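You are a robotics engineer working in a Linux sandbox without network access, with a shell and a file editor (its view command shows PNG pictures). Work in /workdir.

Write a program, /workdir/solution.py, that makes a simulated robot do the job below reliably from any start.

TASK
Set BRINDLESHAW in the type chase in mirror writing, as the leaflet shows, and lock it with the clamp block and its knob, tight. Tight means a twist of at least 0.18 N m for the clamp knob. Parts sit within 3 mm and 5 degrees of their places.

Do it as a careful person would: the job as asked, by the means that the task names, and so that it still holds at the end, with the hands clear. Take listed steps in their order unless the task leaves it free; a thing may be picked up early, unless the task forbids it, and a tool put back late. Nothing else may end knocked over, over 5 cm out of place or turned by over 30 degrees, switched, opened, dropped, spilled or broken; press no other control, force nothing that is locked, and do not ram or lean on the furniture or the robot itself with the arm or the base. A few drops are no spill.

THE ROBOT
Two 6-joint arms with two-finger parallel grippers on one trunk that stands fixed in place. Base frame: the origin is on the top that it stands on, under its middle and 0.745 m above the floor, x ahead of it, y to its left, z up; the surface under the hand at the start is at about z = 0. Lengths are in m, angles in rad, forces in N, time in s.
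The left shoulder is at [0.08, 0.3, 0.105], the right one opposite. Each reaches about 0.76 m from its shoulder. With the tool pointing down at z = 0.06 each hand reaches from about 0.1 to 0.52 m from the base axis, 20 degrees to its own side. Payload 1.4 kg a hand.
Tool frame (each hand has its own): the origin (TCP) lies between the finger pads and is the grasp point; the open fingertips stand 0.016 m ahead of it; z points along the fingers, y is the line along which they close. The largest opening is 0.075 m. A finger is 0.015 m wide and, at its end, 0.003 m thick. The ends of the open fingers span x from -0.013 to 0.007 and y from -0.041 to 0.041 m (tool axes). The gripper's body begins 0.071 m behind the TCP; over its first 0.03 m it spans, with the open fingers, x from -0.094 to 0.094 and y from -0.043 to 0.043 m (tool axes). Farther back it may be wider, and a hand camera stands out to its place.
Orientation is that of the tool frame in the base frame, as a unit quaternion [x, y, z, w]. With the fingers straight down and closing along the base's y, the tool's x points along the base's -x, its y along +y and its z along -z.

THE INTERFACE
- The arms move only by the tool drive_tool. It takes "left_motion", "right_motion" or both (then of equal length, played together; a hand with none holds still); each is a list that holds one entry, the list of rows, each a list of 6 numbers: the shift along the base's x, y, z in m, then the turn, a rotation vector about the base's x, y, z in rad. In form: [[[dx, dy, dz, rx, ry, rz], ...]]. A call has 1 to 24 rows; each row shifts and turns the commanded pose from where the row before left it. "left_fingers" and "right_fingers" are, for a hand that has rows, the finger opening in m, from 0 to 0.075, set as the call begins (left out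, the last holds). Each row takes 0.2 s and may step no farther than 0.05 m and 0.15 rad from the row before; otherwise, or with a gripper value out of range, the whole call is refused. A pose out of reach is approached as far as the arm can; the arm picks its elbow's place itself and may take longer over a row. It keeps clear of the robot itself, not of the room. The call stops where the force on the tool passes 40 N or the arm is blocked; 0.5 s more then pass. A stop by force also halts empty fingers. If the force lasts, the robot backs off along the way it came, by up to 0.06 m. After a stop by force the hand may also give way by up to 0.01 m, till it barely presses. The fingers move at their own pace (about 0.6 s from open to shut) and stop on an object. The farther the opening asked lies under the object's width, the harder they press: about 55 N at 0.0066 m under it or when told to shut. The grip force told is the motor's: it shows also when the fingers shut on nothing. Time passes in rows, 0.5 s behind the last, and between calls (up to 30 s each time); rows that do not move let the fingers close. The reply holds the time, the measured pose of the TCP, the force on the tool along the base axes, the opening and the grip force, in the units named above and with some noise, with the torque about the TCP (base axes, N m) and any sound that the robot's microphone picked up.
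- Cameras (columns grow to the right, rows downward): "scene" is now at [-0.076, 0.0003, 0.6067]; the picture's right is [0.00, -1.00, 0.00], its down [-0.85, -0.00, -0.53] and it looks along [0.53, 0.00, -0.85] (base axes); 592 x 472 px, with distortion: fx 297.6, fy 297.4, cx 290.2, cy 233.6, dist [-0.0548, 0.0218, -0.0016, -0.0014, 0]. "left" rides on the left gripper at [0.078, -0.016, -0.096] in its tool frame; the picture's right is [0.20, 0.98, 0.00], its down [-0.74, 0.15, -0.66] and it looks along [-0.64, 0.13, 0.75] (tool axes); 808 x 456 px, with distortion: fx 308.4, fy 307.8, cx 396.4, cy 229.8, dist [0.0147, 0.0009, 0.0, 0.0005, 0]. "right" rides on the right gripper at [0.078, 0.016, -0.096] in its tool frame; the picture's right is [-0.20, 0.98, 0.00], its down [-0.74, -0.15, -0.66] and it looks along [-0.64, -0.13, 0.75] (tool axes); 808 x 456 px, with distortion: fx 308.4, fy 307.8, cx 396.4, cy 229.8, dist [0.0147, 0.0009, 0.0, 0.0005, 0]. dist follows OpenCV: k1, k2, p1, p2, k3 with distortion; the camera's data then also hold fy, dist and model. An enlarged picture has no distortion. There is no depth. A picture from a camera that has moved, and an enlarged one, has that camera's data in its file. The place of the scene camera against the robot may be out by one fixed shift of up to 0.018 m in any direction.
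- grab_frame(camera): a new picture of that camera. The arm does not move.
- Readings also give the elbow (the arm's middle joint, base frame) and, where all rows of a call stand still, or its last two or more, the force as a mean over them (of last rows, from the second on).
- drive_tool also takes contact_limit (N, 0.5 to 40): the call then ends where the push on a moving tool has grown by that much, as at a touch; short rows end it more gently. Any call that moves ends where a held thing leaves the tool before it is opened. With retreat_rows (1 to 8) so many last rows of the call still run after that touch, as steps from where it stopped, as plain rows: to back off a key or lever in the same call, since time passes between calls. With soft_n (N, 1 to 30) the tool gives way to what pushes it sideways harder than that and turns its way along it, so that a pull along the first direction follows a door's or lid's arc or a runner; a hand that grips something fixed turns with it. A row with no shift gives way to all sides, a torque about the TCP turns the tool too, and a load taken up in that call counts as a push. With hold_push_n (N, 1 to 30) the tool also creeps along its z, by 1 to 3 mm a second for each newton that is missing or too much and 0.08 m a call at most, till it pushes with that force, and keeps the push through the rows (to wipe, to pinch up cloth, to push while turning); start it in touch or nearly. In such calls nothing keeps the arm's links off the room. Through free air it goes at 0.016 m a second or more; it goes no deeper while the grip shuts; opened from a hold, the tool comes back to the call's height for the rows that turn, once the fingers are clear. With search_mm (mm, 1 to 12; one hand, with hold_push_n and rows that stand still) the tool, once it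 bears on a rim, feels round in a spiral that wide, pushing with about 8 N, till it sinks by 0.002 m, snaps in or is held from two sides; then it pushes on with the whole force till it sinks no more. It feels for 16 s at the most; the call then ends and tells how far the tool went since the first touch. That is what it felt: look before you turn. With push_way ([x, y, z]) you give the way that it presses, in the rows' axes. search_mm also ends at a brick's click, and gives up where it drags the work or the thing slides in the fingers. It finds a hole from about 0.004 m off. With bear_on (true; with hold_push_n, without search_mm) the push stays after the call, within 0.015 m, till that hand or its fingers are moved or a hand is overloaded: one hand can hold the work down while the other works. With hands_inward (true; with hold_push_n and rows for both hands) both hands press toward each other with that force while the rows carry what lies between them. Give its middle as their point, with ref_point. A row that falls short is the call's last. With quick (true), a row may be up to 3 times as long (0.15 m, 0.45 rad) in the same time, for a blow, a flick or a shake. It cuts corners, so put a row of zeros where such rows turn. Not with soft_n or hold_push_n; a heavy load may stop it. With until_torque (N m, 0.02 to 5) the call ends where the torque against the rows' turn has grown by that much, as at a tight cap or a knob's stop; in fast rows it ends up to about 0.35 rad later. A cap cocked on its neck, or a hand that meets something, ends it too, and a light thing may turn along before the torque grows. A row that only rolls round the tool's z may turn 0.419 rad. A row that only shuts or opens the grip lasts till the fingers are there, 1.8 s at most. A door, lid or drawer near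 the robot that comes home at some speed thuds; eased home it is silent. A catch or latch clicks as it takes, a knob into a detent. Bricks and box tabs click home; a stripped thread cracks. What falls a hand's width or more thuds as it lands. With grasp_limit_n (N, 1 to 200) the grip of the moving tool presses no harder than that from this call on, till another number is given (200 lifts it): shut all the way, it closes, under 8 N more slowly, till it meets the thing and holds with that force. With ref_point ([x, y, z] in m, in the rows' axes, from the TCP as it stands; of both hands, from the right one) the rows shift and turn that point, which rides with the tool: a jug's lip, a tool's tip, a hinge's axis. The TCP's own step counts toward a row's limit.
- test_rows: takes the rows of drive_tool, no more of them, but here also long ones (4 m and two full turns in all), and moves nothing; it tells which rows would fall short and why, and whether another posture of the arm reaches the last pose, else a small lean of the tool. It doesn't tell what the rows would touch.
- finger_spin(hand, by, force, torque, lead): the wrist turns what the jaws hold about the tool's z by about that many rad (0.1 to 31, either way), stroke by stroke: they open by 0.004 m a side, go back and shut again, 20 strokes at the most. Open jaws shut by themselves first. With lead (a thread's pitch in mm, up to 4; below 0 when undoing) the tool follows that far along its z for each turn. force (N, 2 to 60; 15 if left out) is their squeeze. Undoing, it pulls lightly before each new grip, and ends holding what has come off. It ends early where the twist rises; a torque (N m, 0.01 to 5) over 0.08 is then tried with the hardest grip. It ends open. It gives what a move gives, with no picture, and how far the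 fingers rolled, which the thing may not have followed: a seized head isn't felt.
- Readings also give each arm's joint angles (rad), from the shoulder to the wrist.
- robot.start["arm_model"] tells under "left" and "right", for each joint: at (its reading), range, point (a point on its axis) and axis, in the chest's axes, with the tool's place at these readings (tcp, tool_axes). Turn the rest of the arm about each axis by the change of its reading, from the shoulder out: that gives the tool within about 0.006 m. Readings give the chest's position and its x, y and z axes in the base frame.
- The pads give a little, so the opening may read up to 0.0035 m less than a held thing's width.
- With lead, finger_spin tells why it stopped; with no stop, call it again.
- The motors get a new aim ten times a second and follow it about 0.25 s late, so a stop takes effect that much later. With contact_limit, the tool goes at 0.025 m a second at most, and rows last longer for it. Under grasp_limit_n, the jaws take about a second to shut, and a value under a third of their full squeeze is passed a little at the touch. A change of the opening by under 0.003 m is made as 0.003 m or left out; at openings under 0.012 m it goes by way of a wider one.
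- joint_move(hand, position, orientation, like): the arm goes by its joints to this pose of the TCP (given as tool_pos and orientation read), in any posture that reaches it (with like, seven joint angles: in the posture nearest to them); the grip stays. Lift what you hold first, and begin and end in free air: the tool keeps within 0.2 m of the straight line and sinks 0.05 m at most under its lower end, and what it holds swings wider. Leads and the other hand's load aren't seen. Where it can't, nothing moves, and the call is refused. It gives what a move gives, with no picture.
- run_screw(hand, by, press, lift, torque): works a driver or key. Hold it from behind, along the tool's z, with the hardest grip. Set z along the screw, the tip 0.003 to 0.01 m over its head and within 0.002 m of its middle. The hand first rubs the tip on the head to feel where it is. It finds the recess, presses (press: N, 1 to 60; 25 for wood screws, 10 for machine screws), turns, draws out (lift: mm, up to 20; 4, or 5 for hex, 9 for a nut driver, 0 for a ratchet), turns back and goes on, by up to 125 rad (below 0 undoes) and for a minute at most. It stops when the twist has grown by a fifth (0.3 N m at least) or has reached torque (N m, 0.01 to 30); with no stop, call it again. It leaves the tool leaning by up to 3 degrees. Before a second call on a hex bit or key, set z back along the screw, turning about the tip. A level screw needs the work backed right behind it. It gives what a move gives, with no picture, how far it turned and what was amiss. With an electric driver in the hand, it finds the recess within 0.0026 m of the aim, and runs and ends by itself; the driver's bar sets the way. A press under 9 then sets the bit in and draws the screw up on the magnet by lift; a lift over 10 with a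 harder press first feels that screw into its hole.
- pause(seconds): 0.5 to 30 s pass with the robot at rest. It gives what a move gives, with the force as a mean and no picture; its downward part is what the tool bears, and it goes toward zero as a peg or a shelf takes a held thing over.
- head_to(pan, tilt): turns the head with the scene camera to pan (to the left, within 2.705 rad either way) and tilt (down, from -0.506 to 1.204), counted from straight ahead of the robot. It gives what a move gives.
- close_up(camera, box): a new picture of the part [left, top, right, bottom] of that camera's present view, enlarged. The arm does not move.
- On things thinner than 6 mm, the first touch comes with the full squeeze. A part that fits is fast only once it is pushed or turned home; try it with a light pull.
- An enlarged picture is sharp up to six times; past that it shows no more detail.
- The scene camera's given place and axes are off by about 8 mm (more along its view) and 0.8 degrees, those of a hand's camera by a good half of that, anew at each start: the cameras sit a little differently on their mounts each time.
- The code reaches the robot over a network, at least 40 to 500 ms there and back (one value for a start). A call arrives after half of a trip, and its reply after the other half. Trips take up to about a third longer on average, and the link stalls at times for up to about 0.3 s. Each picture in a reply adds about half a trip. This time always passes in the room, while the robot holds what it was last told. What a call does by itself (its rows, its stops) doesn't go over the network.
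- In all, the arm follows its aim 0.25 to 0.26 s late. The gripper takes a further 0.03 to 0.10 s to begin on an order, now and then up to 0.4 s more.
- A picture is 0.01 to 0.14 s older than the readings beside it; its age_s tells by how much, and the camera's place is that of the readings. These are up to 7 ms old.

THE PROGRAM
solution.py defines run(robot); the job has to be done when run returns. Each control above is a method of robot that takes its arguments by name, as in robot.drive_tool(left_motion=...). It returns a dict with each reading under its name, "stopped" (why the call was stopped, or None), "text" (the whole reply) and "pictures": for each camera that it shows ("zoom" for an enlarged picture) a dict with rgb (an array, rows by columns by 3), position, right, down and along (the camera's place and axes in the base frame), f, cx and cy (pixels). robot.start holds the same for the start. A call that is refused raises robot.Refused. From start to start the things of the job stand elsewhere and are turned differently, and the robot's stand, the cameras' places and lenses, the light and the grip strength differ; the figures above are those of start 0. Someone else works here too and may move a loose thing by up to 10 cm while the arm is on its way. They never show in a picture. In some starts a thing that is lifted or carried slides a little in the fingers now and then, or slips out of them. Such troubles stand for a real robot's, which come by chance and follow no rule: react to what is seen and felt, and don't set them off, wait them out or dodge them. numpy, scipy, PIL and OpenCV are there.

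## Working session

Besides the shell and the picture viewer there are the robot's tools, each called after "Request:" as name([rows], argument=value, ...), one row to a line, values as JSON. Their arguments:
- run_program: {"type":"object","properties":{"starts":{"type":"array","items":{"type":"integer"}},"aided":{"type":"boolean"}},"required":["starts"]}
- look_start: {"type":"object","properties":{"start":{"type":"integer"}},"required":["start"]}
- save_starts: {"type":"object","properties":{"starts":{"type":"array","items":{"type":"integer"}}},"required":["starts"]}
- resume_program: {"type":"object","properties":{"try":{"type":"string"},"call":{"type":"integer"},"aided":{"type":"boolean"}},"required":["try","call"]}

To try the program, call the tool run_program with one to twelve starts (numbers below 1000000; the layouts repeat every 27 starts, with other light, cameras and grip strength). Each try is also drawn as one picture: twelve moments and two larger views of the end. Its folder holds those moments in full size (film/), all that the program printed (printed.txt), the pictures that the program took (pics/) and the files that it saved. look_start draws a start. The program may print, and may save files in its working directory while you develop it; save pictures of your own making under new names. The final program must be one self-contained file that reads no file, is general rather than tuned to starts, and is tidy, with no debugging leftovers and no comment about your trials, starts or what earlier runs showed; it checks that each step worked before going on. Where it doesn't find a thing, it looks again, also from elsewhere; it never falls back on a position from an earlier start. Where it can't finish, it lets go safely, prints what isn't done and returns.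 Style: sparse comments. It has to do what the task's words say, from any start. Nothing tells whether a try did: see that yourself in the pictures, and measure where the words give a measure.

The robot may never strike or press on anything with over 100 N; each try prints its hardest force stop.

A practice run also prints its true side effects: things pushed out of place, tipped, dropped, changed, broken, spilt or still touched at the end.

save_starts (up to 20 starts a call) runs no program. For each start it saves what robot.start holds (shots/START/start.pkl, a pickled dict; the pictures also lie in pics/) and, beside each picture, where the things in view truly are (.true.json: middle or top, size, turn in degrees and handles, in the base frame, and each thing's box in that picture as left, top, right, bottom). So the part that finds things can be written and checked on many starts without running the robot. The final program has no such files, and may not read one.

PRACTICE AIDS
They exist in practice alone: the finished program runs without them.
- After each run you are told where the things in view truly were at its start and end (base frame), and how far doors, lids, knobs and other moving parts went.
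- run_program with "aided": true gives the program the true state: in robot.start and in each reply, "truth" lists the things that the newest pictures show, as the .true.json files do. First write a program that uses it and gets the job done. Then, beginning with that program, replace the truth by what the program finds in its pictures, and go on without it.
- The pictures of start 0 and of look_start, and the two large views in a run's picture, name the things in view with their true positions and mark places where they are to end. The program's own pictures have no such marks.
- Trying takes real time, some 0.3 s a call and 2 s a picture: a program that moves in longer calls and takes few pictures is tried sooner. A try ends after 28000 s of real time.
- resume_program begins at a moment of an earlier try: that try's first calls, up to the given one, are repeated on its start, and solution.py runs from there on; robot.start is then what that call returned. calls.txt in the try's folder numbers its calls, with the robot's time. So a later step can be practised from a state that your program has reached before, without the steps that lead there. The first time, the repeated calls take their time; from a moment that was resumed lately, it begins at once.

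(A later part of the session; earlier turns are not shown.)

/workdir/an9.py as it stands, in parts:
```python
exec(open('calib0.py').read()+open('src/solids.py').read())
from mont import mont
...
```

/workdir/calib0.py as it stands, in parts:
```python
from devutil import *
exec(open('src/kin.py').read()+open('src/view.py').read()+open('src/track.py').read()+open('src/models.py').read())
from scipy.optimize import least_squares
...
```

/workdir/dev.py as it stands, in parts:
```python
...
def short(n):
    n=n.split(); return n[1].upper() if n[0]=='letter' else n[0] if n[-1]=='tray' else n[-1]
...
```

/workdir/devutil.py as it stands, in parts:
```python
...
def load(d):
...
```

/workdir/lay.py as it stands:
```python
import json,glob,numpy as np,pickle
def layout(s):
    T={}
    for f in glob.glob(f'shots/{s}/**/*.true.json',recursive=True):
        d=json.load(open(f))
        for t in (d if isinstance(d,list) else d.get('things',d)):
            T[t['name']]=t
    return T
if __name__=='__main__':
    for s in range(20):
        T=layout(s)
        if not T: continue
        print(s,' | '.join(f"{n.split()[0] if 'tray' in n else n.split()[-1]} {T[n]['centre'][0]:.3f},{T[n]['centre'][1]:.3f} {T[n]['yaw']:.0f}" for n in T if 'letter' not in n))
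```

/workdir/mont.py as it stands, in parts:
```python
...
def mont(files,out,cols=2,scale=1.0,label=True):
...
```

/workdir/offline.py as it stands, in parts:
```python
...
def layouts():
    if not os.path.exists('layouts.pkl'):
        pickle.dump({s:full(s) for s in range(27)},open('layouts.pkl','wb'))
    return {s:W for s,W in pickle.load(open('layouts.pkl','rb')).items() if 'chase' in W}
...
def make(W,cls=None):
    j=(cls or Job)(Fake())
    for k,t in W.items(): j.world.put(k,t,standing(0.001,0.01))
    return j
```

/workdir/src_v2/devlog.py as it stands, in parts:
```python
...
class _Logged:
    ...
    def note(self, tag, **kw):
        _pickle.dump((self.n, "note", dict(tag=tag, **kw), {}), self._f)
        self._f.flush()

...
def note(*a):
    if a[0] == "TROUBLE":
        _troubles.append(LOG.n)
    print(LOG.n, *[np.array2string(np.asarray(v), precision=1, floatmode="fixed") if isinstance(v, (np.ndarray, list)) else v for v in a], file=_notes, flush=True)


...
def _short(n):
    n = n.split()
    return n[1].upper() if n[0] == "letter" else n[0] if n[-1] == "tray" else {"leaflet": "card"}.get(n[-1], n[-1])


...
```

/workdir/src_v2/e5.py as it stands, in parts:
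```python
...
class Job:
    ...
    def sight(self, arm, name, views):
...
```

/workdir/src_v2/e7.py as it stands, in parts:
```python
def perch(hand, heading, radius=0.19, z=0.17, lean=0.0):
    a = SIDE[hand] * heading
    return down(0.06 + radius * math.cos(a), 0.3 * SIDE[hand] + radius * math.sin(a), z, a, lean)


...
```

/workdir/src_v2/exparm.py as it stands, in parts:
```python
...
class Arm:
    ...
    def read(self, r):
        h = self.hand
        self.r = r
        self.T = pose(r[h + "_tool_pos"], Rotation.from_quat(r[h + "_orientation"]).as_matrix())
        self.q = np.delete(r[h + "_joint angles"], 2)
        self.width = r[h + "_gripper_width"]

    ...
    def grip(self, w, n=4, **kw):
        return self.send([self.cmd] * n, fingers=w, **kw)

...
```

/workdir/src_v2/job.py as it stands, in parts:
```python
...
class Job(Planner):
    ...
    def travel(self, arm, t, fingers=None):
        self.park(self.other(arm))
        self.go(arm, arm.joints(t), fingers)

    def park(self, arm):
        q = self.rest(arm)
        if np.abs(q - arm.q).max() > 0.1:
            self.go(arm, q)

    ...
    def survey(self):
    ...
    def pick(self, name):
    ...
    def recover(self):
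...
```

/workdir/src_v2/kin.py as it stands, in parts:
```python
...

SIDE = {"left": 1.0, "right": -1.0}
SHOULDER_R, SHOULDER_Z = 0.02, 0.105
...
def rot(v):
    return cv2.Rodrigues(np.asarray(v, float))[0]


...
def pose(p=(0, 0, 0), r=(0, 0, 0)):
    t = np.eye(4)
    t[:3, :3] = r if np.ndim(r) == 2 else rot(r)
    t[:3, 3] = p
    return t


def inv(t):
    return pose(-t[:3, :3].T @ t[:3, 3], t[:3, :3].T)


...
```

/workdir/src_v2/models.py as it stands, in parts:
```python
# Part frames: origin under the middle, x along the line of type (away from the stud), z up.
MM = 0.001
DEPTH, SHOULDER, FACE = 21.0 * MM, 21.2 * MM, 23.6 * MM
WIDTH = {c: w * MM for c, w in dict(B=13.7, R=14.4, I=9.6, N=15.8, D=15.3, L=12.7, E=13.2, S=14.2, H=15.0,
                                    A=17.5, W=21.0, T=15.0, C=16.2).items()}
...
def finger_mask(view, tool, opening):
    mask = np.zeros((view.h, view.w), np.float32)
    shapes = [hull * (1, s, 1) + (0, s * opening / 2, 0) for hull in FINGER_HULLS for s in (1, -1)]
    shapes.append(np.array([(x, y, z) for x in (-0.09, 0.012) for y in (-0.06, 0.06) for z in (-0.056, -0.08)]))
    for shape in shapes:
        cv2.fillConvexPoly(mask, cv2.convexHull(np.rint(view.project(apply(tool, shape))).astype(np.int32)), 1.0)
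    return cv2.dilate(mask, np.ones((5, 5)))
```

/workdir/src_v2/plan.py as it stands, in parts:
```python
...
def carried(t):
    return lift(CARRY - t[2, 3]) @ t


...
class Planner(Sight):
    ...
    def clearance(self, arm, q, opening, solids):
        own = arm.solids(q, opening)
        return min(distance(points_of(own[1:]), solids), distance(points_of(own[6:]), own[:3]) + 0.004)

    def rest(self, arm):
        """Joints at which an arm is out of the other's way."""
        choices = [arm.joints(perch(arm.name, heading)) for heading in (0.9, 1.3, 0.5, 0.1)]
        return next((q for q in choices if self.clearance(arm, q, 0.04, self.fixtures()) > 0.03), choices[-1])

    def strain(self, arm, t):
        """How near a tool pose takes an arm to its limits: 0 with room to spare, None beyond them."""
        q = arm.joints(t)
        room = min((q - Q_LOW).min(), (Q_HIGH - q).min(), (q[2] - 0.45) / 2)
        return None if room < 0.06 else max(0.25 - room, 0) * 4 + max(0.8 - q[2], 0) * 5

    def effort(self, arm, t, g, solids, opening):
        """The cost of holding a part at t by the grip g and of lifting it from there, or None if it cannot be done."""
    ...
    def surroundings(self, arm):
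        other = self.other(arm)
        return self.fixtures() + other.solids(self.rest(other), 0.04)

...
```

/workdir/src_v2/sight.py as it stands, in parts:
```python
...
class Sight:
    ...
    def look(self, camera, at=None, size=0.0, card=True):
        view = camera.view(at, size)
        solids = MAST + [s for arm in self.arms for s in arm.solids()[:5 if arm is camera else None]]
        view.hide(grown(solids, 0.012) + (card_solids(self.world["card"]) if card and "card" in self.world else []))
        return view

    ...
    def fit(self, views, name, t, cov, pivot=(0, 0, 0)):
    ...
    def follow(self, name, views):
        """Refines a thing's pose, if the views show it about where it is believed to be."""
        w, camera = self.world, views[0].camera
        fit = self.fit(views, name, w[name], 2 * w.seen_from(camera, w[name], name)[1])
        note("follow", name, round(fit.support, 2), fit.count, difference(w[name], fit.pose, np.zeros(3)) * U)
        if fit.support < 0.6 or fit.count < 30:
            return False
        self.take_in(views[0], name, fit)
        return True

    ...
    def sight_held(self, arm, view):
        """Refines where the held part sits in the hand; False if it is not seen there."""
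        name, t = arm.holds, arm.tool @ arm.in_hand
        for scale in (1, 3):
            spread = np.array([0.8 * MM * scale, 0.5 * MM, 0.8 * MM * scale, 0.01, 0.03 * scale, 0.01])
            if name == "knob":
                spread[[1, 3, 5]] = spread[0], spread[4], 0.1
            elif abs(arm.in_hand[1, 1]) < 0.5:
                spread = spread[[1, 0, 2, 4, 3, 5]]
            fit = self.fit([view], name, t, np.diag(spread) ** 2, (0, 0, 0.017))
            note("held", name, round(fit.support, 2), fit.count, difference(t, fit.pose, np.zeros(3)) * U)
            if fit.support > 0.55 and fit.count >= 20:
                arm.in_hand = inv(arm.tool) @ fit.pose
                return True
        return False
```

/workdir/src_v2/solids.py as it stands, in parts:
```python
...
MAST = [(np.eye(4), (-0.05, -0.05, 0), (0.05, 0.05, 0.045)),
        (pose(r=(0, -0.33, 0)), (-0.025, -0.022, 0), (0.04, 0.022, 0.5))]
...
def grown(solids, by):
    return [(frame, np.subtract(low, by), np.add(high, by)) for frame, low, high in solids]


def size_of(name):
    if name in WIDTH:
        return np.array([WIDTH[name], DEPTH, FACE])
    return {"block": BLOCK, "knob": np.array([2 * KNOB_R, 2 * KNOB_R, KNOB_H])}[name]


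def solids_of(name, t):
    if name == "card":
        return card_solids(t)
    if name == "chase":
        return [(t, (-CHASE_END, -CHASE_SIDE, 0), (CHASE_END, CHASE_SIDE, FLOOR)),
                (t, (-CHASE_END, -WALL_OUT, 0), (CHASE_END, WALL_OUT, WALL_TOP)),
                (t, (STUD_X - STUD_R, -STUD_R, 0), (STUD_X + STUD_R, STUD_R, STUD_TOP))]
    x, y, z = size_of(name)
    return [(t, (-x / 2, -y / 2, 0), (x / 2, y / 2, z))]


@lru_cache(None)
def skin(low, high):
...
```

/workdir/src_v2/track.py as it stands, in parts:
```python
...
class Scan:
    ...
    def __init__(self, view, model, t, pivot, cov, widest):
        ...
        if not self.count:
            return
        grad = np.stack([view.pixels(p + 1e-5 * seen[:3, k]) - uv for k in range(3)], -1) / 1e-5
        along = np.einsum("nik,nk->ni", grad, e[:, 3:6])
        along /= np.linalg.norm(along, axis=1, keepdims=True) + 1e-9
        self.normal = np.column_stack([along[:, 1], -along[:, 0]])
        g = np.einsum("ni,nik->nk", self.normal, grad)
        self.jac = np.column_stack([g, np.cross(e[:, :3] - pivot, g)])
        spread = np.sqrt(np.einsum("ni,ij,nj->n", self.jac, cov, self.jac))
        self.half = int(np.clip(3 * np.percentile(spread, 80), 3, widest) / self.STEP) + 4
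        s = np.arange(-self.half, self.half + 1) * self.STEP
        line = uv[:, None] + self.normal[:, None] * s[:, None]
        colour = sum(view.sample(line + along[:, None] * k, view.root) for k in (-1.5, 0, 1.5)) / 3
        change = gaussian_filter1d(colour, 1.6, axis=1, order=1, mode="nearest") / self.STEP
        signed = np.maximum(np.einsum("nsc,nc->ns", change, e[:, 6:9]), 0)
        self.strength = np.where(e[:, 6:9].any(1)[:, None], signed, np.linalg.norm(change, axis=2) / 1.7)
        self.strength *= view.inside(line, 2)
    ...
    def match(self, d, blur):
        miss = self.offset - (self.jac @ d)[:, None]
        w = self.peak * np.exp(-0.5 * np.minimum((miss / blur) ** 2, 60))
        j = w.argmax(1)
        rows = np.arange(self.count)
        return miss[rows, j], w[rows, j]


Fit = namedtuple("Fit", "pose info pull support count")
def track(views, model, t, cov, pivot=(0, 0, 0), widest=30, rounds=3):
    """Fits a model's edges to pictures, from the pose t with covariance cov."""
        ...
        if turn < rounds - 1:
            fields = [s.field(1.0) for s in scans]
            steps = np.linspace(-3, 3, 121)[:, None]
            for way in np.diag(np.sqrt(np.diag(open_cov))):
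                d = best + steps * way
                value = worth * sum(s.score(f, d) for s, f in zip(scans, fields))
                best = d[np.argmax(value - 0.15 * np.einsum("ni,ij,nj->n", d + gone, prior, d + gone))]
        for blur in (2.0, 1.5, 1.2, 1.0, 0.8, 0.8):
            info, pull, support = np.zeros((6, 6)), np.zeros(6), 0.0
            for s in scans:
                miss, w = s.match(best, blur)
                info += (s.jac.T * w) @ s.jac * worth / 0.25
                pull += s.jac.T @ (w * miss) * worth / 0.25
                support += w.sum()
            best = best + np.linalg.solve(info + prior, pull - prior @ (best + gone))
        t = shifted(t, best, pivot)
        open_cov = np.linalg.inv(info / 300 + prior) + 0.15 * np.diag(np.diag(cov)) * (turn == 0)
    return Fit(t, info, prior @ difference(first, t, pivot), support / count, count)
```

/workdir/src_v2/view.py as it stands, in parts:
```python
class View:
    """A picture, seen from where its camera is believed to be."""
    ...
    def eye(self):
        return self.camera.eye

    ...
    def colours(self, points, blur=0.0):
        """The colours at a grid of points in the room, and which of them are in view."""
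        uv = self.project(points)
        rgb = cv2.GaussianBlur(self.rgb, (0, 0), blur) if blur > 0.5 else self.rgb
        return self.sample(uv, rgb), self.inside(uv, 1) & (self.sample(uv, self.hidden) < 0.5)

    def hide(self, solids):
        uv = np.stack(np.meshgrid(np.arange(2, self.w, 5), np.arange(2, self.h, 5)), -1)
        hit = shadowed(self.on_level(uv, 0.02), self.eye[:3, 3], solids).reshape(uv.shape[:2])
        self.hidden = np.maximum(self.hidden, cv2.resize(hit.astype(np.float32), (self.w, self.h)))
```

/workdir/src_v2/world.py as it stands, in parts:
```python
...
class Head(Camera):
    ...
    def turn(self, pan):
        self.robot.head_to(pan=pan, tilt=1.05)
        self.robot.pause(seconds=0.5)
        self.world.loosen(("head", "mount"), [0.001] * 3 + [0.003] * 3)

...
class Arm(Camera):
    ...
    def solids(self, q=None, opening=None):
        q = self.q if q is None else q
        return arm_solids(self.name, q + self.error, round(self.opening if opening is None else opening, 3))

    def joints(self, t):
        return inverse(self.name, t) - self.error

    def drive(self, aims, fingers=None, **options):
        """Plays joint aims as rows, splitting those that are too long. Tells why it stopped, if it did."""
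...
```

```bash
cd /workdir; cat offline.py; python3 - <<'E'
import re
def sub(f,a,b,n=1):
    s=open(f).read(); assert s.count(a)>=1,(f,a); open(f,'w').write(s.replace(a,b) if n==0 else s.replace(a,b,n))
sub('src/track.py','''            info, pull, support = np.zeros((6, 6)), np.zeros(6), 0.0
''','''            info, pull = np.zeros((6, 6)), np.zeros(6)
''')
sub('src/track.py','''                support += w.sum()
''','')
sub('src/track.py','''    return Fit(t, info, prior''','''    support = sum(s.match(best, math.hypot(0.8, 0.15 * MM * s.scale))[1].sum() for s in scans)
    return Fit(t, info, prior''')
sub('src/track.py','''        spread = np.sqrt(np.einsum("ni,ij,nj->n", self.jac, cov''','''        self.scale = np.median(np.linalg.norm(g, axis=1))
        spread = np.sqrt(np.einsum("ni,ij,nj->n", self.jac, cov''')
sub('src/models.py','MM = 0.001\n','')
sub('src/kin.py','SIDE = {','MM = 0.001\nSIDE = {')
sub('src/solids.py','''    x, y, z = size_of(name)
    return [''','''    x, y, z = size_of(name)
    if name in WIDTH:
        return [(t, (-x / 2, -y / 2, 0), (x / 2, y / 2, SHOULDER)),
                (t, (1.5 * MM - x / 2, 2.2 * MM - y / 2, SHOULDER), (x / 2 - 1.5 * MM, y / 2 - 2.2 * MM, z))]
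    return [''')
E
grep -n "MM" src/kin.py src/view.py src/track.py | head
```

```text
"""Planning without the simulator: ideal arms, true places."""
import pickle,sys,os,time,glob,json
import numpy as np
from lay import layout
np.set_printoptions(precision=3, suppress=True, linewidth=170)
for f in 'kin view track models solids find world sight plan job'.split():
    exec(compile(open(f'src/{f}.py').read(),f'src/{f}.py','exec'))
U=np.array([1e3]*3+[57.3]*3)
VERB=[False]
def note(*a):
    if VERB[0]: print('   ',*a)
def show(*a): pass
def check(*a): pass
GRID={'left':dict(E=(-75,27),T=(-25,27),H=(25,27),R=(75,27),A=(-50,-27),I=(0,-27),W=(50,-27)),'right':dict(S=(-75,27),D=(-25,27),L=(25,27),C=(75,27),N=(-25,-27),B=(25,-27))}
def P(t): return pose((*t['centre'][:2],0),(0,0,math.radians(t['yaw'])))
def merged(s):
    T=layout(s)
    for d in glob.glob('runs/*_start*'):
        if int(d.split('start')[1])%27==s and os.path.exists(d+'/log.pkl'):
            first={}
            with open(d+'/log.pkl','rb') as f:
                while True:
                    try: n,name,args,r=pickle.load(f)
                    except Exception: break
                    if n>70: break
                    for t in r.get('truth') or []: first.setdefault(t['name'],t)
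            for k,t in first.items(): T.setdefault(k,t)
    return T
def full(s):
    T=merged(s); out={}
    for n,k in (('type chase','chase'),('clamp block','block'),('clamp knob','knob'),('leaflet','card')):
        if n in T: out[k]=P(T[n])
    for side,g in GRID.items():
        tr=None
        for c,xy in g.items():
            n=f'letter {c.lower()} type'
            if n in T: tr=P(T[n])@pose((-xy[0]*MM,-xy[1]*MM,0))
        if tr is not None:
            for c,xy in g.items(): out[c]=tr@pose((xy[0]*MM,xy[1]*MM,0.004))
    return out
def layouts():
    if not os.path.exists('layouts.pkl'):
        pickle.dump({s:full(s) for s in range(27)},open('layouts.pkl','wb'))
    return {s:W for s,W in pickle.load(open('layouts.pkl','rb')).items() if 'chase' in W}
class Fake:
    def __init__(s): s.start=pickle.load(open('shots/0/start.pkl','rb'))
def make(W,cls=None):
    j=(cls or Job)(Fake())
    for k,t in W.items(): j.world.put(k,t,standing(0.001,0.01))
    return j
src/kin.py:11:MM = 0.001
src/track.py:139:    support = sum(s.match(best, math.hypot(0.8, 0.15 * MM * s.scale))[1].sum() for s in scans)
```

```bash
cd /workdir; cat > an28.py <<'E'
exec(open('offline.py').read())
L=layouts()
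j=make({k:t for k,t in L[6].items() if k!='card'})
gx,gy=np.meshgrid(np.arange(-0.15,0.52,0.015),np.arange(-0.66,0.661,0.015))
G=np.stack([gx,gy,np.full_like(gx,0.015)],-1)
ok=(np.minimum(np.hypot(gx-0.06,gy-0.3),np.hypot(gx-0.06,gy+0.3))<0.48)&~((abs(gx-0.06)<0.075)&(abs(abs(gy)-0.3)<0.07))&~((abs(gx)<0.08)&(abs(gy)<0.08))
pic=j.robot.start['pictures']
def vis(cam,slant):
    v=View(pic[cam.name],cam)
    if cam in j.arms: v.hidden=finger_mask(v,cam.tool,cam.opening)
    v.hide(grown(MAST+[s for a in j.arms for s in a.solids()[:5 if a is cam else None]],0.012))
    _,seen=v.colours(G); e=v.eye[:3,3]
    seen&=np.hypot(gx-e[0],gy-e[1])<slant*e[2]
    return cv2.erode(np.uint8(seen),np.ones((3,3)))>0
for a in j.arms: a.q=j.rest(a); a.opening=0.04
p=pic['scene']; told0=pose(p['position'],np.column_stack([p['right'],p['down'],p['along']]))
C={}
for pan in (-2.6,-1.7,-0.8,0,0.8,1.7,2.6):
    j.head.told=pose((-0.1,0,0))@pose(r=(0,0,pan))@pose((0.1,0,0))@told0; C['head',pan]=vis(j.head,1.5)
a=j.arms[0]
for heading in (-1.7,-1.4,-0.7,0.1,0.9,1.7,2.4):
    for roll in (0,-1.5,1.5):
        for r in (0.2,0.32):
            t=perch('left',heading,r)@pose(r=(0,0,roll)); q=a.joints(t)
            if j.strain(a,t) is None or j.clearance(a,q,0.04,MAST)<0.02: continue
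            a.q=q; C[heading,roll,r]=vis(a,1.5)
left=ok&(gy>=0)
def draw(m):
    for row in range(0,m.shape[1],2)[::-1]: print(''.join('#' if m[i,row] else '.' if left[i,row] else ' ' for i in range(m.shape[0])[::-1] if gy[i,0]>=0))
todo=left.copy()
for k in C:
    if k[0]=='head': todo&=~C[k]
print('after head',todo.sum(),left.sum()); draw(todo)
for base in (todo,left.copy()):
  todo=base
  for _ in range(9):
    k=max((k for k in C if k[0]!='head'),key=lambda k:(C[k]&todo).sum()); todo=todo&~C[k]; print(k,todo.sum())
  draw(todo)
E
python3 an28.py
```

```text
after head 429 1785
             .......................         
         ...............................     
      .....................................  
   ..........................................
 #####.......................................
########.....................................
#########....................................
#############................................
###############..............................
##################...........................
####################.........................
######################.......................
########################.....................
####################         ................
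####################         ................
..##################         #.........      
................####         ..........      
....................         ..........      
.......................................      
.......................................      
.......................................######
.......................................######
.......................................######
(0.9, -1.5, 0.32) 176
(0.9, 0, 0.32) 114
(1.7, 1.5, 0.32) 73
(0.9, 1.5, 0.2) 52
(-1.4, 0, 0.2) 37
(-1.7, 1.5, 0.2) 30
(1.7, -1.5, 0.32) 24
(0.9, 0, 0.2) 21
(0.1, -1.5, 0.2) 20
             .......................         
         ...............................     
      .....................................  
   ..........................................
 ............................................
.............................................
.............................................
.............................................
.............................................
.............................................
.............................................
.............................................
.............................................
....................         ................
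...................#         ................
...................#         #.........      
....................         ..........      
....................         ..........      
.......................................      
.......................................      
........................................#####
............................................#
.............................................
(0.1, 0, 0.2) 1272
(0.9, 0, 0.2) 972
(-0.7, 1.5, 0.2) 711
(1.7, -1.5, 0.32) 548
(0.1, 1.5, 0.2) 404
(-1.7, 1.5, 0.2) 303
(1.7, 0, 0.2) 230
(0.9, 1.5, 0.2) 163
(-0.7, 0, 0.2) 131
             .......................         
         #............................##     
      .....................................  
   ..........................................
 ............................................
.............................................
.............................................
.............................................
.............................................
.......................................#.....
.............................................
.............................................
.............................................
...............##...         ................
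...................#         #..........###..
...................#         #.........      
....................         #.........      
....................         ..........      
.....................#######...........      
......##...............###.............      
###...................##........#...#...#####
###..................#........#######....####
###..........................########....####
```

```bash
cd /workdir; python3 - <<'E'
def sub(f,a,b,n=1):
    s=open(f).read(); assert s.count(a)>=1,(f,a); open(f,'w').write(s.replace(a,b) if n==0 else s.replace(a,b,n))
sub('src/sight.py','if fit.support < 0.6 or fit.count < 30:','if fit.support < 0.52 or fit.count < 30:')
sub('src/sight.py','if fit.support > 0.55 and fit.count >= 20:','if fit.support > 0.45 and fit.count >= 20:')
E
cat > src/e9.py <<'E'


def run(robot):
    job = Job(robot)
    job.survey()
    w = job.world
    rng = np.random.default_rng(int(abs(w["chase"][0, 3]) * 1e5))
    for k, name in enumerate("BRINDLEH"):
        try:
            home = w[name]
            arm = job.pick(name)
            g = inv(arm.in_hand)
            if k % 4 == 3:
                spots = [home[:2, 3]]
            else:
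                spots = list(job.spots(name, np.array([0.25, 0.3 * SIDE[arm.name]])))[:40:3]
            t = None
            for xy in spots:
                for yaw in rng.permutation(12) * math.pi / 6:
                    tilt = [(0, 0, 0), (0, 0.6, 0), (0.6, 0, 0), (0, -0.6, 0)][k % 4]
                    u = pose((*xy, 0), (0, 0, yaw)) @ pose(r=tilt)
                    if t is None and job.effort(arm, carried(u), g, job.surroundings(arm), 0.04) is not None:
                        t = carried(u)
            if t is None:
                t = carried(home)
            job.travel(arm, t @ g)
            if k % 4 == 0:
                arm.drive([arm.aim + np.array([0.05 * j, 0, 0, 0, 0, 0]) for j in range(1, 5)], fingers=0.045)
            else:
                arm.grip(0.045)
            arm.holds = None
            note("DROPPED", name, t[:3, 3] * 1e3)
            LOG.note("dropped", letter=name, at=t)
            at = np.r_[t[:2, 3], 0.01]
            job.clutter.append((at[:2], 0.05))
            seen = 0
            for yaw in np.arange(6) * math.pi / 3:
                u = pose((*at[:2], 0.09), rot((0, 0, yaw)) @ rot((0, math.pi, 0)))
                if seen < 3 and job.strain(arm, u) is not None and job.clearance(arm, arm.joints(u), 0.075, job.surroundings(arm)) > 0.02:
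                    job.travel(arm, u, 0.075)
                    v = job.look(arm, at, 0.09)
                    LOG.note("view", letter=name, eye=v.eye, at=at, tool=arm.tool)
                    seen += 1
            job.park(arm)
            job.head.turn(math.atan2(at[1], at[0] + 0.1))
            job.look(job.head)
            v = job.look(job.head, at, 0.09)
            LOG.note("view", letter=name, eye=v.eye, at=at, tool=None)
            note("truth", [t for n, t in LOG.truth.items() if _short(n) == name].__repr__())
        except Trouble as e:
            note("TROUBLE", str(e))
            job.recover()
E
./build.sh plan.py job.py e9.py
```

```text
(no output)
```

Request:
run_program(starts=[1,5,7], aided=true)

```text
start 1: the program ran to its end; ended at 480 s after 257 calls; force stops 0; side effects: none; picture: runs/017_start1/film.png
truly, at the start (base frame, m): type chase middle [0.231, -0.091, 0.02], turned 1.0 degrees; letter b type middle [0.206, -0.336, 0.016], turned -99.0 degrees; letter r type middle [0.361, 0.171, 0.016], turned -70.0 degrees; letter i type middle [0.285, 0.223, 0.016], turned -70.0 degrees; letter n type middle [0.214, -0.287, 0.016], turned -99.0 degrees; letter d type middle [0.267, -0.295, 0.016], turned -99.0 degrees; letter l type middle [0.26, -0.344, 0.016], turned -99.0 degrees; letter e type middle [0.31, 0.312, 0.016], turned -70.0 degrees; letter s type middle [0.275, -0.246, 0.016], turned -99.0 degrees; letter h type middle [0.344, 0.218, 0.016], turned -70.0 degrees; letter a type middle [0.268, 0.27, 0.016], turned -70.0 degrees; letter w type middle [0.302, 0.176, 0.016], turned -70.0 degrees; clamp block middle [0.132, 0.071, 0.011], turned 114.0 degrees; clamp knob middle [0.317, 0.02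, 0.009], turned -156.0 degrees; letter t type middle [0.327, 0.265, 0.016], turned -70.0 degrees; left type tray middle [0.31, 0.232, 0.006], turned -70.0 degrees
truly, at the end (base frame, m): type chase middle [0.231, -0.091, 0.02], turned 1.0 degrees; letter b type middle [0.143, -0.241, 0.012], turned -60.0 degrees; letter r type middle [0.201, 0.236, 0.007], turned 120.0 degrees; letter i type middle [0.177, 0.168, 0.005], turned -164.0 degrees; letter n type middle [0.204, -0.306, 0.012], turned -71.0 degrees; letter d type middle [0.358, -0.259, 0.012], turned -60.0 degrees; letter l type middle [0.229, -0.157, 0.006], turned 155.0 degrees; letter e type middle [0.301, 0.283, 0.016], turned -79.0 degrees; letter s type middle [0.275, -0.246, 0.016], turned -99.0 degrees; letter h type middle [0.346, 0.236, 0.012], turned 94.0 degrees; letter a type middle [0.268, 0.27, 0.016], turned -70.0 degrees; letter w type middle [0.302, 0.176, 0.016], turned -70.0 degrees; clamp block middle [0.132, 0.071, 0.011], turned 114.0 degrees; clamp knob middle [0.317, 0.02, 0.009], turned -156.0 degrees; letter c type middle [0.252, -0.394, 0.016], turned -99.0 degrees; right type tray middle [0.237, -0.316, 0.006], turned -99.0 degrees
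real seconds 332 cpu 34 calls 257 troubles at [229]

start 5: the program ran to its end; ended at 464 s after 277 calls; force stops 0; side effects: none; picture: runs/017_start5/film.png
truly, at the start (base frame, m): type chase middle [0.169, 0.123, 0.02], turned -134.0 degrees; letter b type middle [0.25, -0.183, 0.016], turned -67.0 degrees; letter r type middle [0.376, 0.343, 0.016], turned -92.0 degrees; letter i type middle [0.325, 0.42, 0.016], turned -92.0 degrees; letter n type middle [0.231, -0.137, 0.016], turned -67.0 degrees; letter d type middle [0.281, -0.116, 0.016], turned -67.0 degrees; letter l type middle [0.3, -0.162, 0.016], turned -67.0 degrees; letter e type middle [0.381, 0.493, 0.016], turned -92.0 degrees; letter s type middle [0.261, -0.07, 0.016], turned -67.0 degrees; letter h type middle [0.378, 0.393, 0.016], turned -92.0 degrees; letter a type middle [0.327, 0.47, 0.016], turned -92.0 degrees; letter w type middle [0.323, 0.37, 0.016], turned -92.0 degrees; clamp block middle [0.343, 0.056, 0.011], turned -63.0 degrees; clamp knob middle [0.173, 0.292, 0.009], turned -5.0 degrees; letter c type middle [0.32, -0.208, 0.016], turned -67.0 degrees; left type tray middle [0.352, 0.419, 0.006], turned -92.0 degrees
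truly, at the end (base frame, m): type chase middle [0.169, 0.123, 0.02], turned -134.0 degrees; letter b type middle [0.179, -0.262, 0.012], turned 119.0 degrees; letter r type middle [0.251, 0.276, 0.007], turned 132.0 degrees; letter i type middle [0.282, 0.232, 0.011], turned 178.0 degrees; letter n type middle [0.223, -0.121, 0.012], turned 78.0 degrees; letter d type middle [0.136, -0.185, 0.012], turned 179.0 degrees; letter l type middle [0.361, -0.173, 0.006], turned -33.0 degrees; letter e type middle [0.227, 0.348, 0.007], turned 145.0 degrees; letter s type middle [0.261, -0.07, 0.016], turned -67.0 degrees; letter h type middle [0.377, 0.375, 0.012], turned -117.0 degrees; letter a type middle [0.327, 0.47, 0.016], turned -92.0 degrees; letter w type middle [0.323, 0.37, 0.016], turned -92.0 degrees; clamp block middle [0.343, 0.056, 0.011], turned -63.0 degrees; clamp knob middle [0.173, 0.292, 0.009], turned -5.0 degrees; left type tray middle [0.352, 0.419, 0.006], turned -92.0 degrees; letter t type middle [0.38, 0.443, 0.016], turned -92.0 degrees
real seconds 339 cpu 39 calls 277 troubles at []

start 7: the program ran to its end; ended at 442 s after 267 calls; force stops 0; side effects: none; picture: runs/017_start7/film.png
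truly, at the start (base frame, m): type chase middle [0.243, 0.211, 0.02], turned -82.0 degrees; letter b type middle [0.131, -0.079, 0.016], turned -87.0 degrees; letter i type middle [0.2, 0.485, 0.016], turned -74.0 degrees; letter n type middle [0.129, -0.029, 0.016], turned -87.0 degrees; letter d type middle [0.182, -0.026, 0.016], turned -87.0 degrees; letter l type middle [0.185, -0.076, 0.016], turned -87.0 degrees; letter e type middle [0.231, 0.571, 0.016], turned -74.0 degrees; letter s type middle [0.18, 0.024, 0.016], turned -87.0 degrees; letter a type middle [0.186, 0.533, 0.016], turned -74.0 degrees; clamp block middle [0.427, 0.262, 0.011], turned -117.0 degrees; clamp knob middle [0.379, 0.164, 0.009], turned 48.0 degrees; leaflet middle [0.588, 0.197, 0.133], turned -89.0 degrees; left type tray middle [0.226, 0.492, 0.006], turned -74.0 degrees; letter c type middle [0.187, -0.126, 0.016], turned -87.0 degrees; letter t type middle [0.245, 0.523, 0.016], turned -74.0 degrees; right type tray middle [0.157, -0.052, 0.006], turned -87.0 degrees
truly, at the end (base frame, m): type chase middle [0.243, 0.211, 0.02], turned -82.0 degrees; letter b type middle [0.15, -0.193, 0.012], turned 119.0 degrees; letter r type middle [0.324, 0.328, 0.007], turned -151.0 degrees; letter i type middle [0.325, 0.224, 0.011], turned -151.0 degrees; letter n type middle [0.13, -0.005, 0.012], turned 48.0 degrees; letter d type middle [0.274, -0.081, 0.012], turned -90.0 degrees; letter l type middle [0.174, 0.294, 0.006], turned -40.0 degrees; letter e type middle [0.195, 0.199, 0.011], turned 85.0 degrees; letter s type middle [0.18, 0.024, 0.016], turned -87.0 degrees; letter h type middle [0.241, 0.484, 0.012], turned 168.0 degrees; letter w type middle [0.213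, 0.436, 0.016], turned -74.0 degrees; clamp block middle [0.427, 0.262, 0.011], turned -117.0 degrees; clamp knob middle [0.379, 0.164, 0.009], turned 48.0 degrees; left type tray middle [0.226, 0.492, 0.006], turned -74.0 degrees; letter c type middle [0.187, -0.126, 0.016], turned -87.0 degrees; right type tray middle [0.157, -0.052, 0.006], turned -87.0 degrees
real seconds 311 cpu 37 calls 267 troubles at []
```

```bash
cd /workdir; cat > an29.py <<'E'
exec(open('dev.py').read())
def cases():
    out=[]
    for s in (1,5,7):
        last=None
        for n,name,args,r in load(f'runs/017_start{s}'):
            if r.get('pictures'): last=(list(r['pictures'].values())[0],r.get('truth'))
            if 't' in r: rd=r
            if name=='note' and args['tag']=='view':
                tr=[t for t in last[1] if short(t['name'])==args['letter']]
                out.append(dict(s=s,n=n,pic=last[0],truth=tr[0] if tr else None,read=rd,all=last[1],**args))
    return out
if __name__=='__main__':
    C=cases()
    for c in C:
        if c['tool'] is None: print(c['s'],c['n'],c['letter'],c['truth'])
    F=[c['pic']['file'] for c in C if c['s']==1 and c['letter'] in 'RILNH' or c['s']==5 and c['letter'] in 'I']
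    print(len(F)); mont('v/a.png',4,0.5,F)
E
cat mont.py; python3 an29.py | cut -c1-260
```

```text
import sys, cv2, numpy as np
def mont(files,out,cols=2,scale=1.0,label=True):
    ims=[]
    for f in files:
        im=cv2.imread(f) if isinstance(f,str) else f
        if scale!=1: im=cv2.resize(im,None,fx=scale,fy=scale,interpolation=cv2.INTER_AREA if scale<1 else cv2.INTER_CUBIC)
        if label and isinstance(f,str):
            im=im.copy(); cv2.putText(im,'/'.join(f.split('/')[-3:]).replace('/pics/','/'),(3,12),cv2.FONT_HERSHEY_SIMPLEX,0.4,(0,255,255),1)
        ims.append(im)
    h=max(i.shape[0] for i in ims); w=max(i.shape[1] for i in ims)
    rows=(len(ims)+cols-1)//cols
    M=np.zeros((rows*h,cols*w,3),np.uint8)
    for k,i in enumerate(ims):
        if i.ndim==2: i=cv2.cvtColor(i,cv2.COLOR_GRAY2BGR)
        M[k//cols*h:k//cols*h+i.shape[0],k%cols*w:k%cols*w+i.shape[1]]=i
    cv2.imwrite(out,M)
if __name__=='__main__':
    mont(sys.argv[4:],sys.argv[1],int(sys.argv[2]),float(sys.argv[3]))
1 97 B {'name': 'letter b type', 'centre': [0.143, -0.241, 0.012], 'size': [0.014, 0.021, 0.023], 'yaw': -60.0, 'tilt': 0, 'foot_top_z': [0.0, 0.023]}
1 116 R {'name': 'letter r type', 'centre': [0.201, 0.236, 0.007], 'size': [0.014, 0.021, 0.023], 'yaw': 120.0, 'tilt': 90, 'foot_top_z': [0.0, 0.015]}
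1 146 I {'name': 'letter i type', 'centre': [0.177, 0.168, 0.005], 'size': [0.01, 0.021, 0.023], 'yaw': -164.0, 'tilt': 90, 'foot_top_z': [0.0, 0.01]}
1 172 N {'name': 'letter n type', 'centre': [0.204, -0.306, 0.012], 'size': [0.016, 0.021, 0.023], 'yaw': -48.0, 'tilt': 90, 'foot_top_z': [0.004, 0.02]}
1 197 D {'name': 'letter d type', 'centre': [0.358, -0.259, 0.012], 'size': [0.015, 0.021, 0.023], 'yaw': -60.0, 'tilt': 0, 'foot_top_z': [0.0, 0.023]}
1 226 L {'name': 'letter l type', 'centre': [0.229, -0.157, 0.006], 'size': [0.013, 0.021, 0.023], 'yaw': 155.0, 'tilt': 90, 'foot_top_z': [0.0, 0.013]}
1 257 H {'name': 'letter h type', 'centre': [0.346, 0.236, 0.012], 'size': [0.015, 0.021, 0.023], 'yaw': 94.0, 'tilt': 90, 'foot_top_z': [0.004, 0.019]}
5 100 B {'name': 'letter b type', 'centre': [0.179, -0.262, 0.012], 'size': [0.014, 0.021, 0.023], 'yaw': 119.0, 'tilt': 0, 'foot_top_z': [0.0, 0.023]}
5 127 R {'name': 'letter r type', 'centre': [0.251, 0.276, 0.007], 'size': [0.014, 0.021, 0.023], 'yaw': 132.0, 'tilt': 90, 'foot_top_z': [0.0, 0.015]}
5 151 I {'name': 'letter i type', 'centre': [0.282, 0.232, 0.011], 'size': [0.01, 0.021, 0.023], 'yaw': 178.0, 'tilt': 90, 'foot_top_z': [0.0, 0.021]}
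5 174 N {'name': 'letter n type', 'centre': [0.223, -0.121, 0.012], 'size': [0.016, 0.021, 0.023], 'yaw': 86.0, 'tilt': 90, 'foot_top_z': [0.004, 0.02]}
5 201 D {'name': 'letter d type', 'centre': [0.136, -0.185, 0.012], 'size': [0.015, 0.021, 0.023], 'yaw': 179.0, 'tilt': 0, 'foot_top_z': [0.0, 0.023]}
5 226 L {'name': 'letter l type', 'centre': [0.361, -0.173, 0.006], 'size': [0.013, 0.021, 0.023], 'yaw': -33.0, 'tilt': 90, 'foot_top_z': [0.0, 0.013]}
5 251 E {'name': 'letter e type', 'centre': [0.227, 0.348, 0.007], 'size': [0.013, 0.021, 0.023], 'yaw': 145.0, 'tilt': 90, 'foot_top_z': [0.0, 0.013]}
5 277 H {'name': 'letter h type', 'centre': [0.377, 0.375, 0.012], 'size': [0.015, 0.021, 0.023], 'yaw': -117.0, 'tilt': 90, 'foot_top_z': [0.004, 0.019]}
7 96 B {'name': 'letter b type', 'centre': [0.15, -0.193, 0.012], 'size': [0.014, 0.021, 0.023], 'yaw': 119.0, 'tilt': 0, 'foot_top_z': [0.0, 0.023]}
7 126 R {'name': 'letter r type', 'centre': [0.324, 0.328, 0.007], 'size': [0.014, 0.021, 0.023], 'yaw': -151.0, 'tilt': 90, 'foot_top_z': [0.0, 0.015]}
7 153 I {'name': 'letter i type', 'centre': [0.325, 0.224, 0.011], 'size': [0.01, 0.021, 0.023], 'yaw': -151.0, 'tilt': 90, 'foot_top_z': [0.0, 0.021]}
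7 177 N {'name': 'letter n type', 'centre': [0.13, -0.005, 0.012], 'size': [0.016, 0.021, 0.023], 'yaw': 48.0, 'tilt': 90, 'foot_top_z': [0.004, 0.02]}
7 201 D {'name': 'letter d type', 'centre': [0.274, -0.081, 0.012], 'size': [0.015, 0.021, 0.023], 'yaw': -90.0, 'tilt': 0, 'foot_top_z': [0.0, 0.023]}
7 223 L {'name': 'letter l type', 'centre': [0.174, 0.294, 0.006], 'size': [0.013, 0.021, 0.023], 'yaw': -40.0, 'tilt': 90, 'foot_top_z': [0.0, 0.013]}
7 245 E {'name': 'letter e type', 'centre': [0.195, 0.199, 0.011], 'size': [0.013, 0.021, 0.023], 'yaw': 85.0, 'tilt': 90, 'foot_top_z': [0.0, 0.021]}
7 267 H {'name': 'letter h type', 'centre': [0.241, 0.484, 0.012], 'size': [0.015, 0.021, 0.023], 'yaw': 168.0, 'tilt': 90, 'foot_top_z': [0.004, 0.019]}
22Traceback (most recent call last):
  File "/workdir/an29.py", line 18, in <module>
    print(len(F)); mont('v/a.png',4,0.5,F)
                   ~~~~^^^^^^^^^^^^^^^^^^^
  File "/workdir/mont.py", line 6, in mont
    if scale!=1: im=cv2.resize(im,None,fx=scale,fy=scale,interpolation=cv2.INTER_AREA if scale<1 else cv2.INTER_CUBIC)
                                                                                         ^^^^^^^
TypeError: '<' not supported between instances of 'list' and 'int'
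```

```bash
cd /workdir; sed -i "s/mont('v\/a.png',4,0.5,F)/mont(F[:20],'v\/a.png',4,0.55)/" an29.py; python3 an29.py >/dev/null
```

```text
(no output)
```

View /workdir/v/a.png

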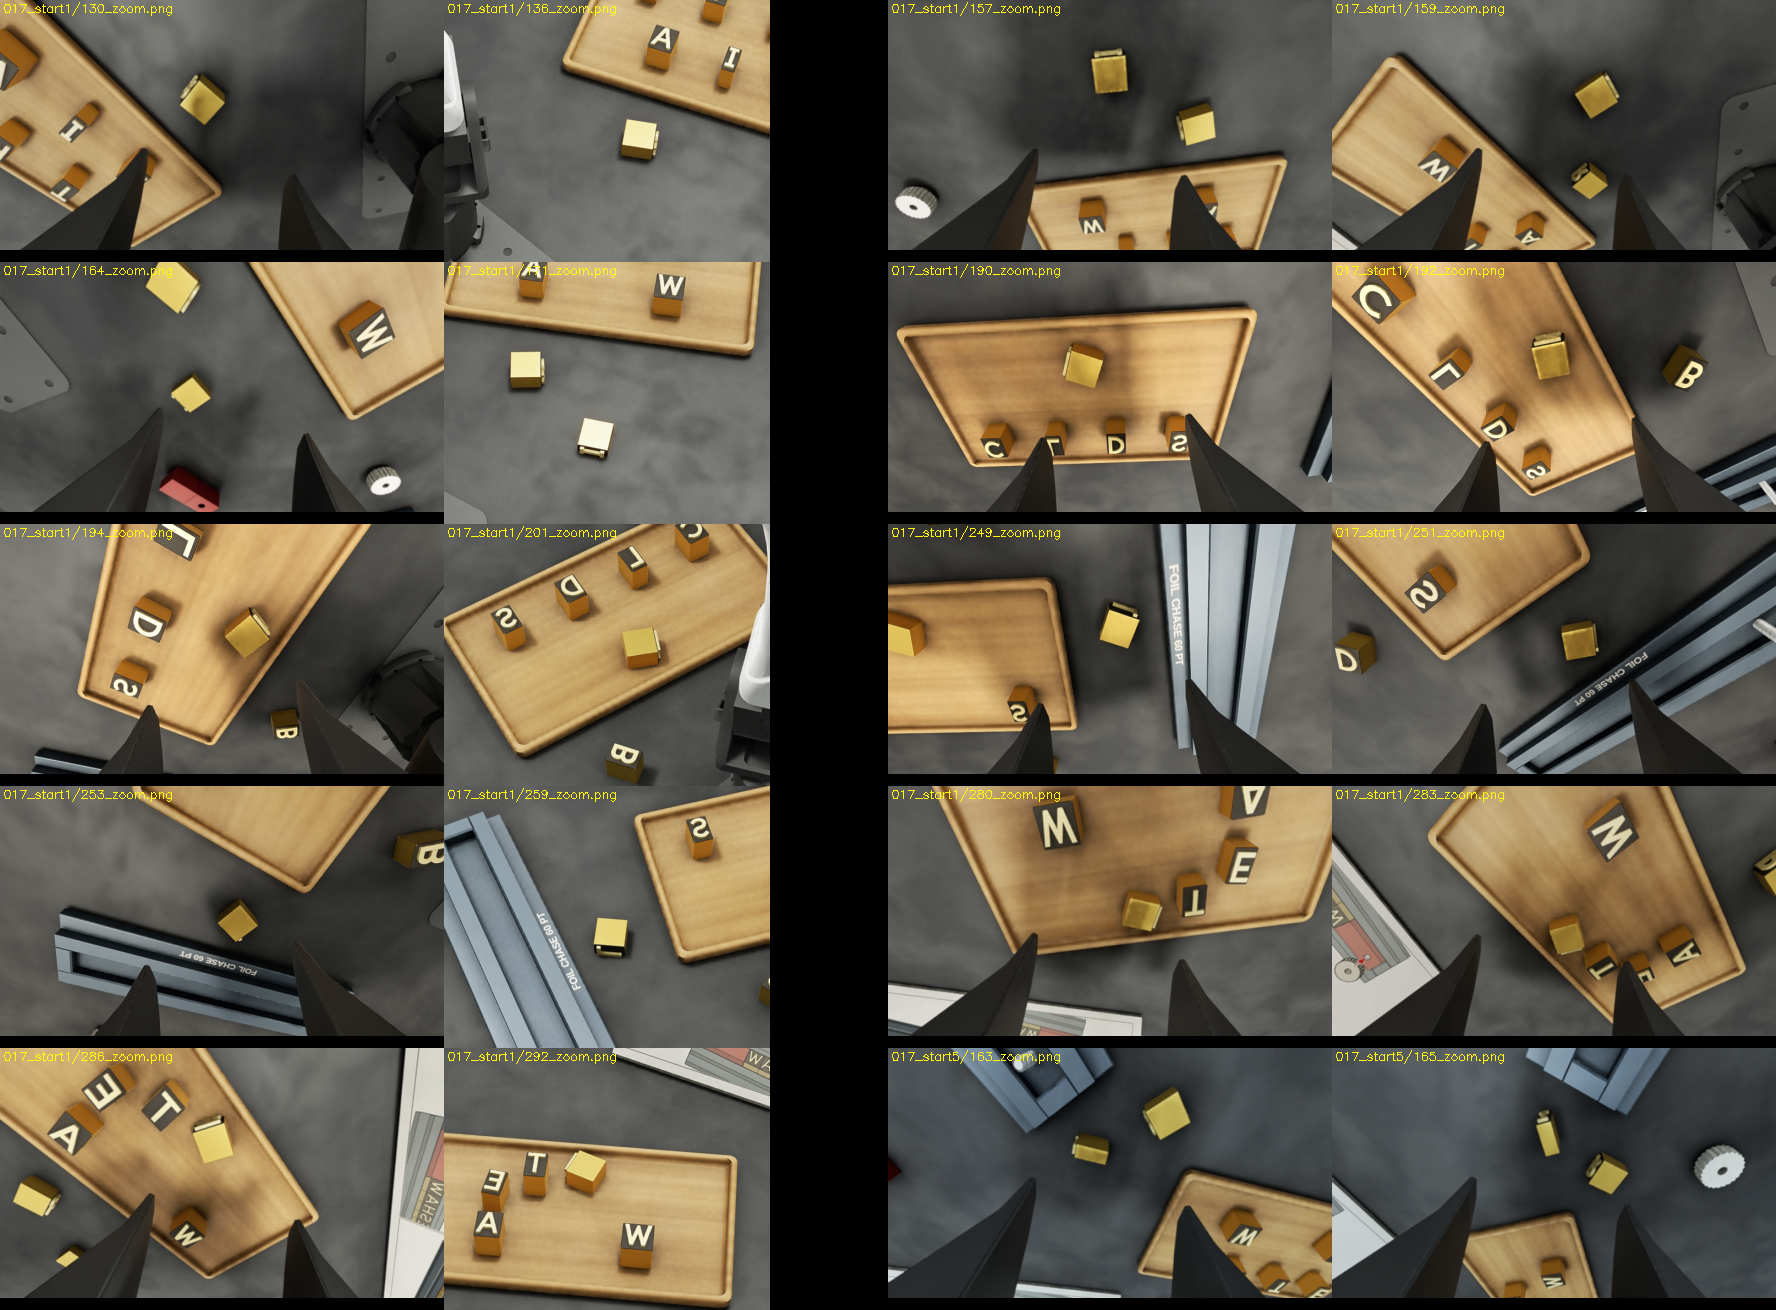

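```bash
cd /workdir; ls runs/016_start11/film; python3 - <<'E'
exec(open('/workdir/dev.py').read())
T={}
for n,name,args,r in load('runs/016_start11'):
    for t in r.get('truth') or []: T[t['name']]=t
for k in T:
    if 'letter' not in k or ' w ' in k: print(T[k])
E
```

```text
00_0s.png
01_40s.png
02_80s.png
03_125s.png
04_200s.png
05_314s.png
06_491s.png
07_611s.png
08_754s.png
09_931s.png
10_1150s.png
11_1348s.png
{'name': 'type chase', 'centre': [0.217, -0.189, 0.02], 'size': [0.249, 0.07, 0.04], 'yaw': 96.0, 'tilt': 0, 'foot_top_z': [0.0, 0.04]}
{'name': 'letter w type', 'centre': [0.221, -0.228, 0.024], 'size': [0.021, 0.021, 0.023], 'yaw': 95.0, 'tilt': 0, 'foot_top_z': [0.012, 0.035]}
{'name': 'clamp block', 'centre': [0.225, -0.27, 0.022], 'size': [0.06, 0.021, 0.021], 'yaw': 96.0, 'tilt': 0, 'foot_top_z': [0.012, 0.033]}
{'name': 'clamp knob', 'centre': [0.227, -0.285, 0.042], 'size': [0.029, 0.029, 0.018], 'yaw': -122.0, 'tilt': 0, 'foot_top_z': [0.033, 0.051]}
{'name': 'leaflet', 'centre': [0.586, -0.171, 0.133], 'size': [0.42, 0.193, 0.265], 'yaw': -93.0, 'tilt': 0, 'foot_top_z': [0.0, 0.265]}
{'name': 'left type tray', 'centre': [0.284, 0.117, 0.006], 'size': [0.23, 0.125, 0.011], 'yaw': -75.0, 'tilt': 0, 'foot_top_z': [0.0, 0.011]}
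{'name': 'right type tray', 'centre': [0.151, -0.531, 0.006], 'size': [0.23, 0.125, 0.011], 'yaw': -85.0, 'tilt': 0, 'foot_top_z': [0.0, 0.011]}
```

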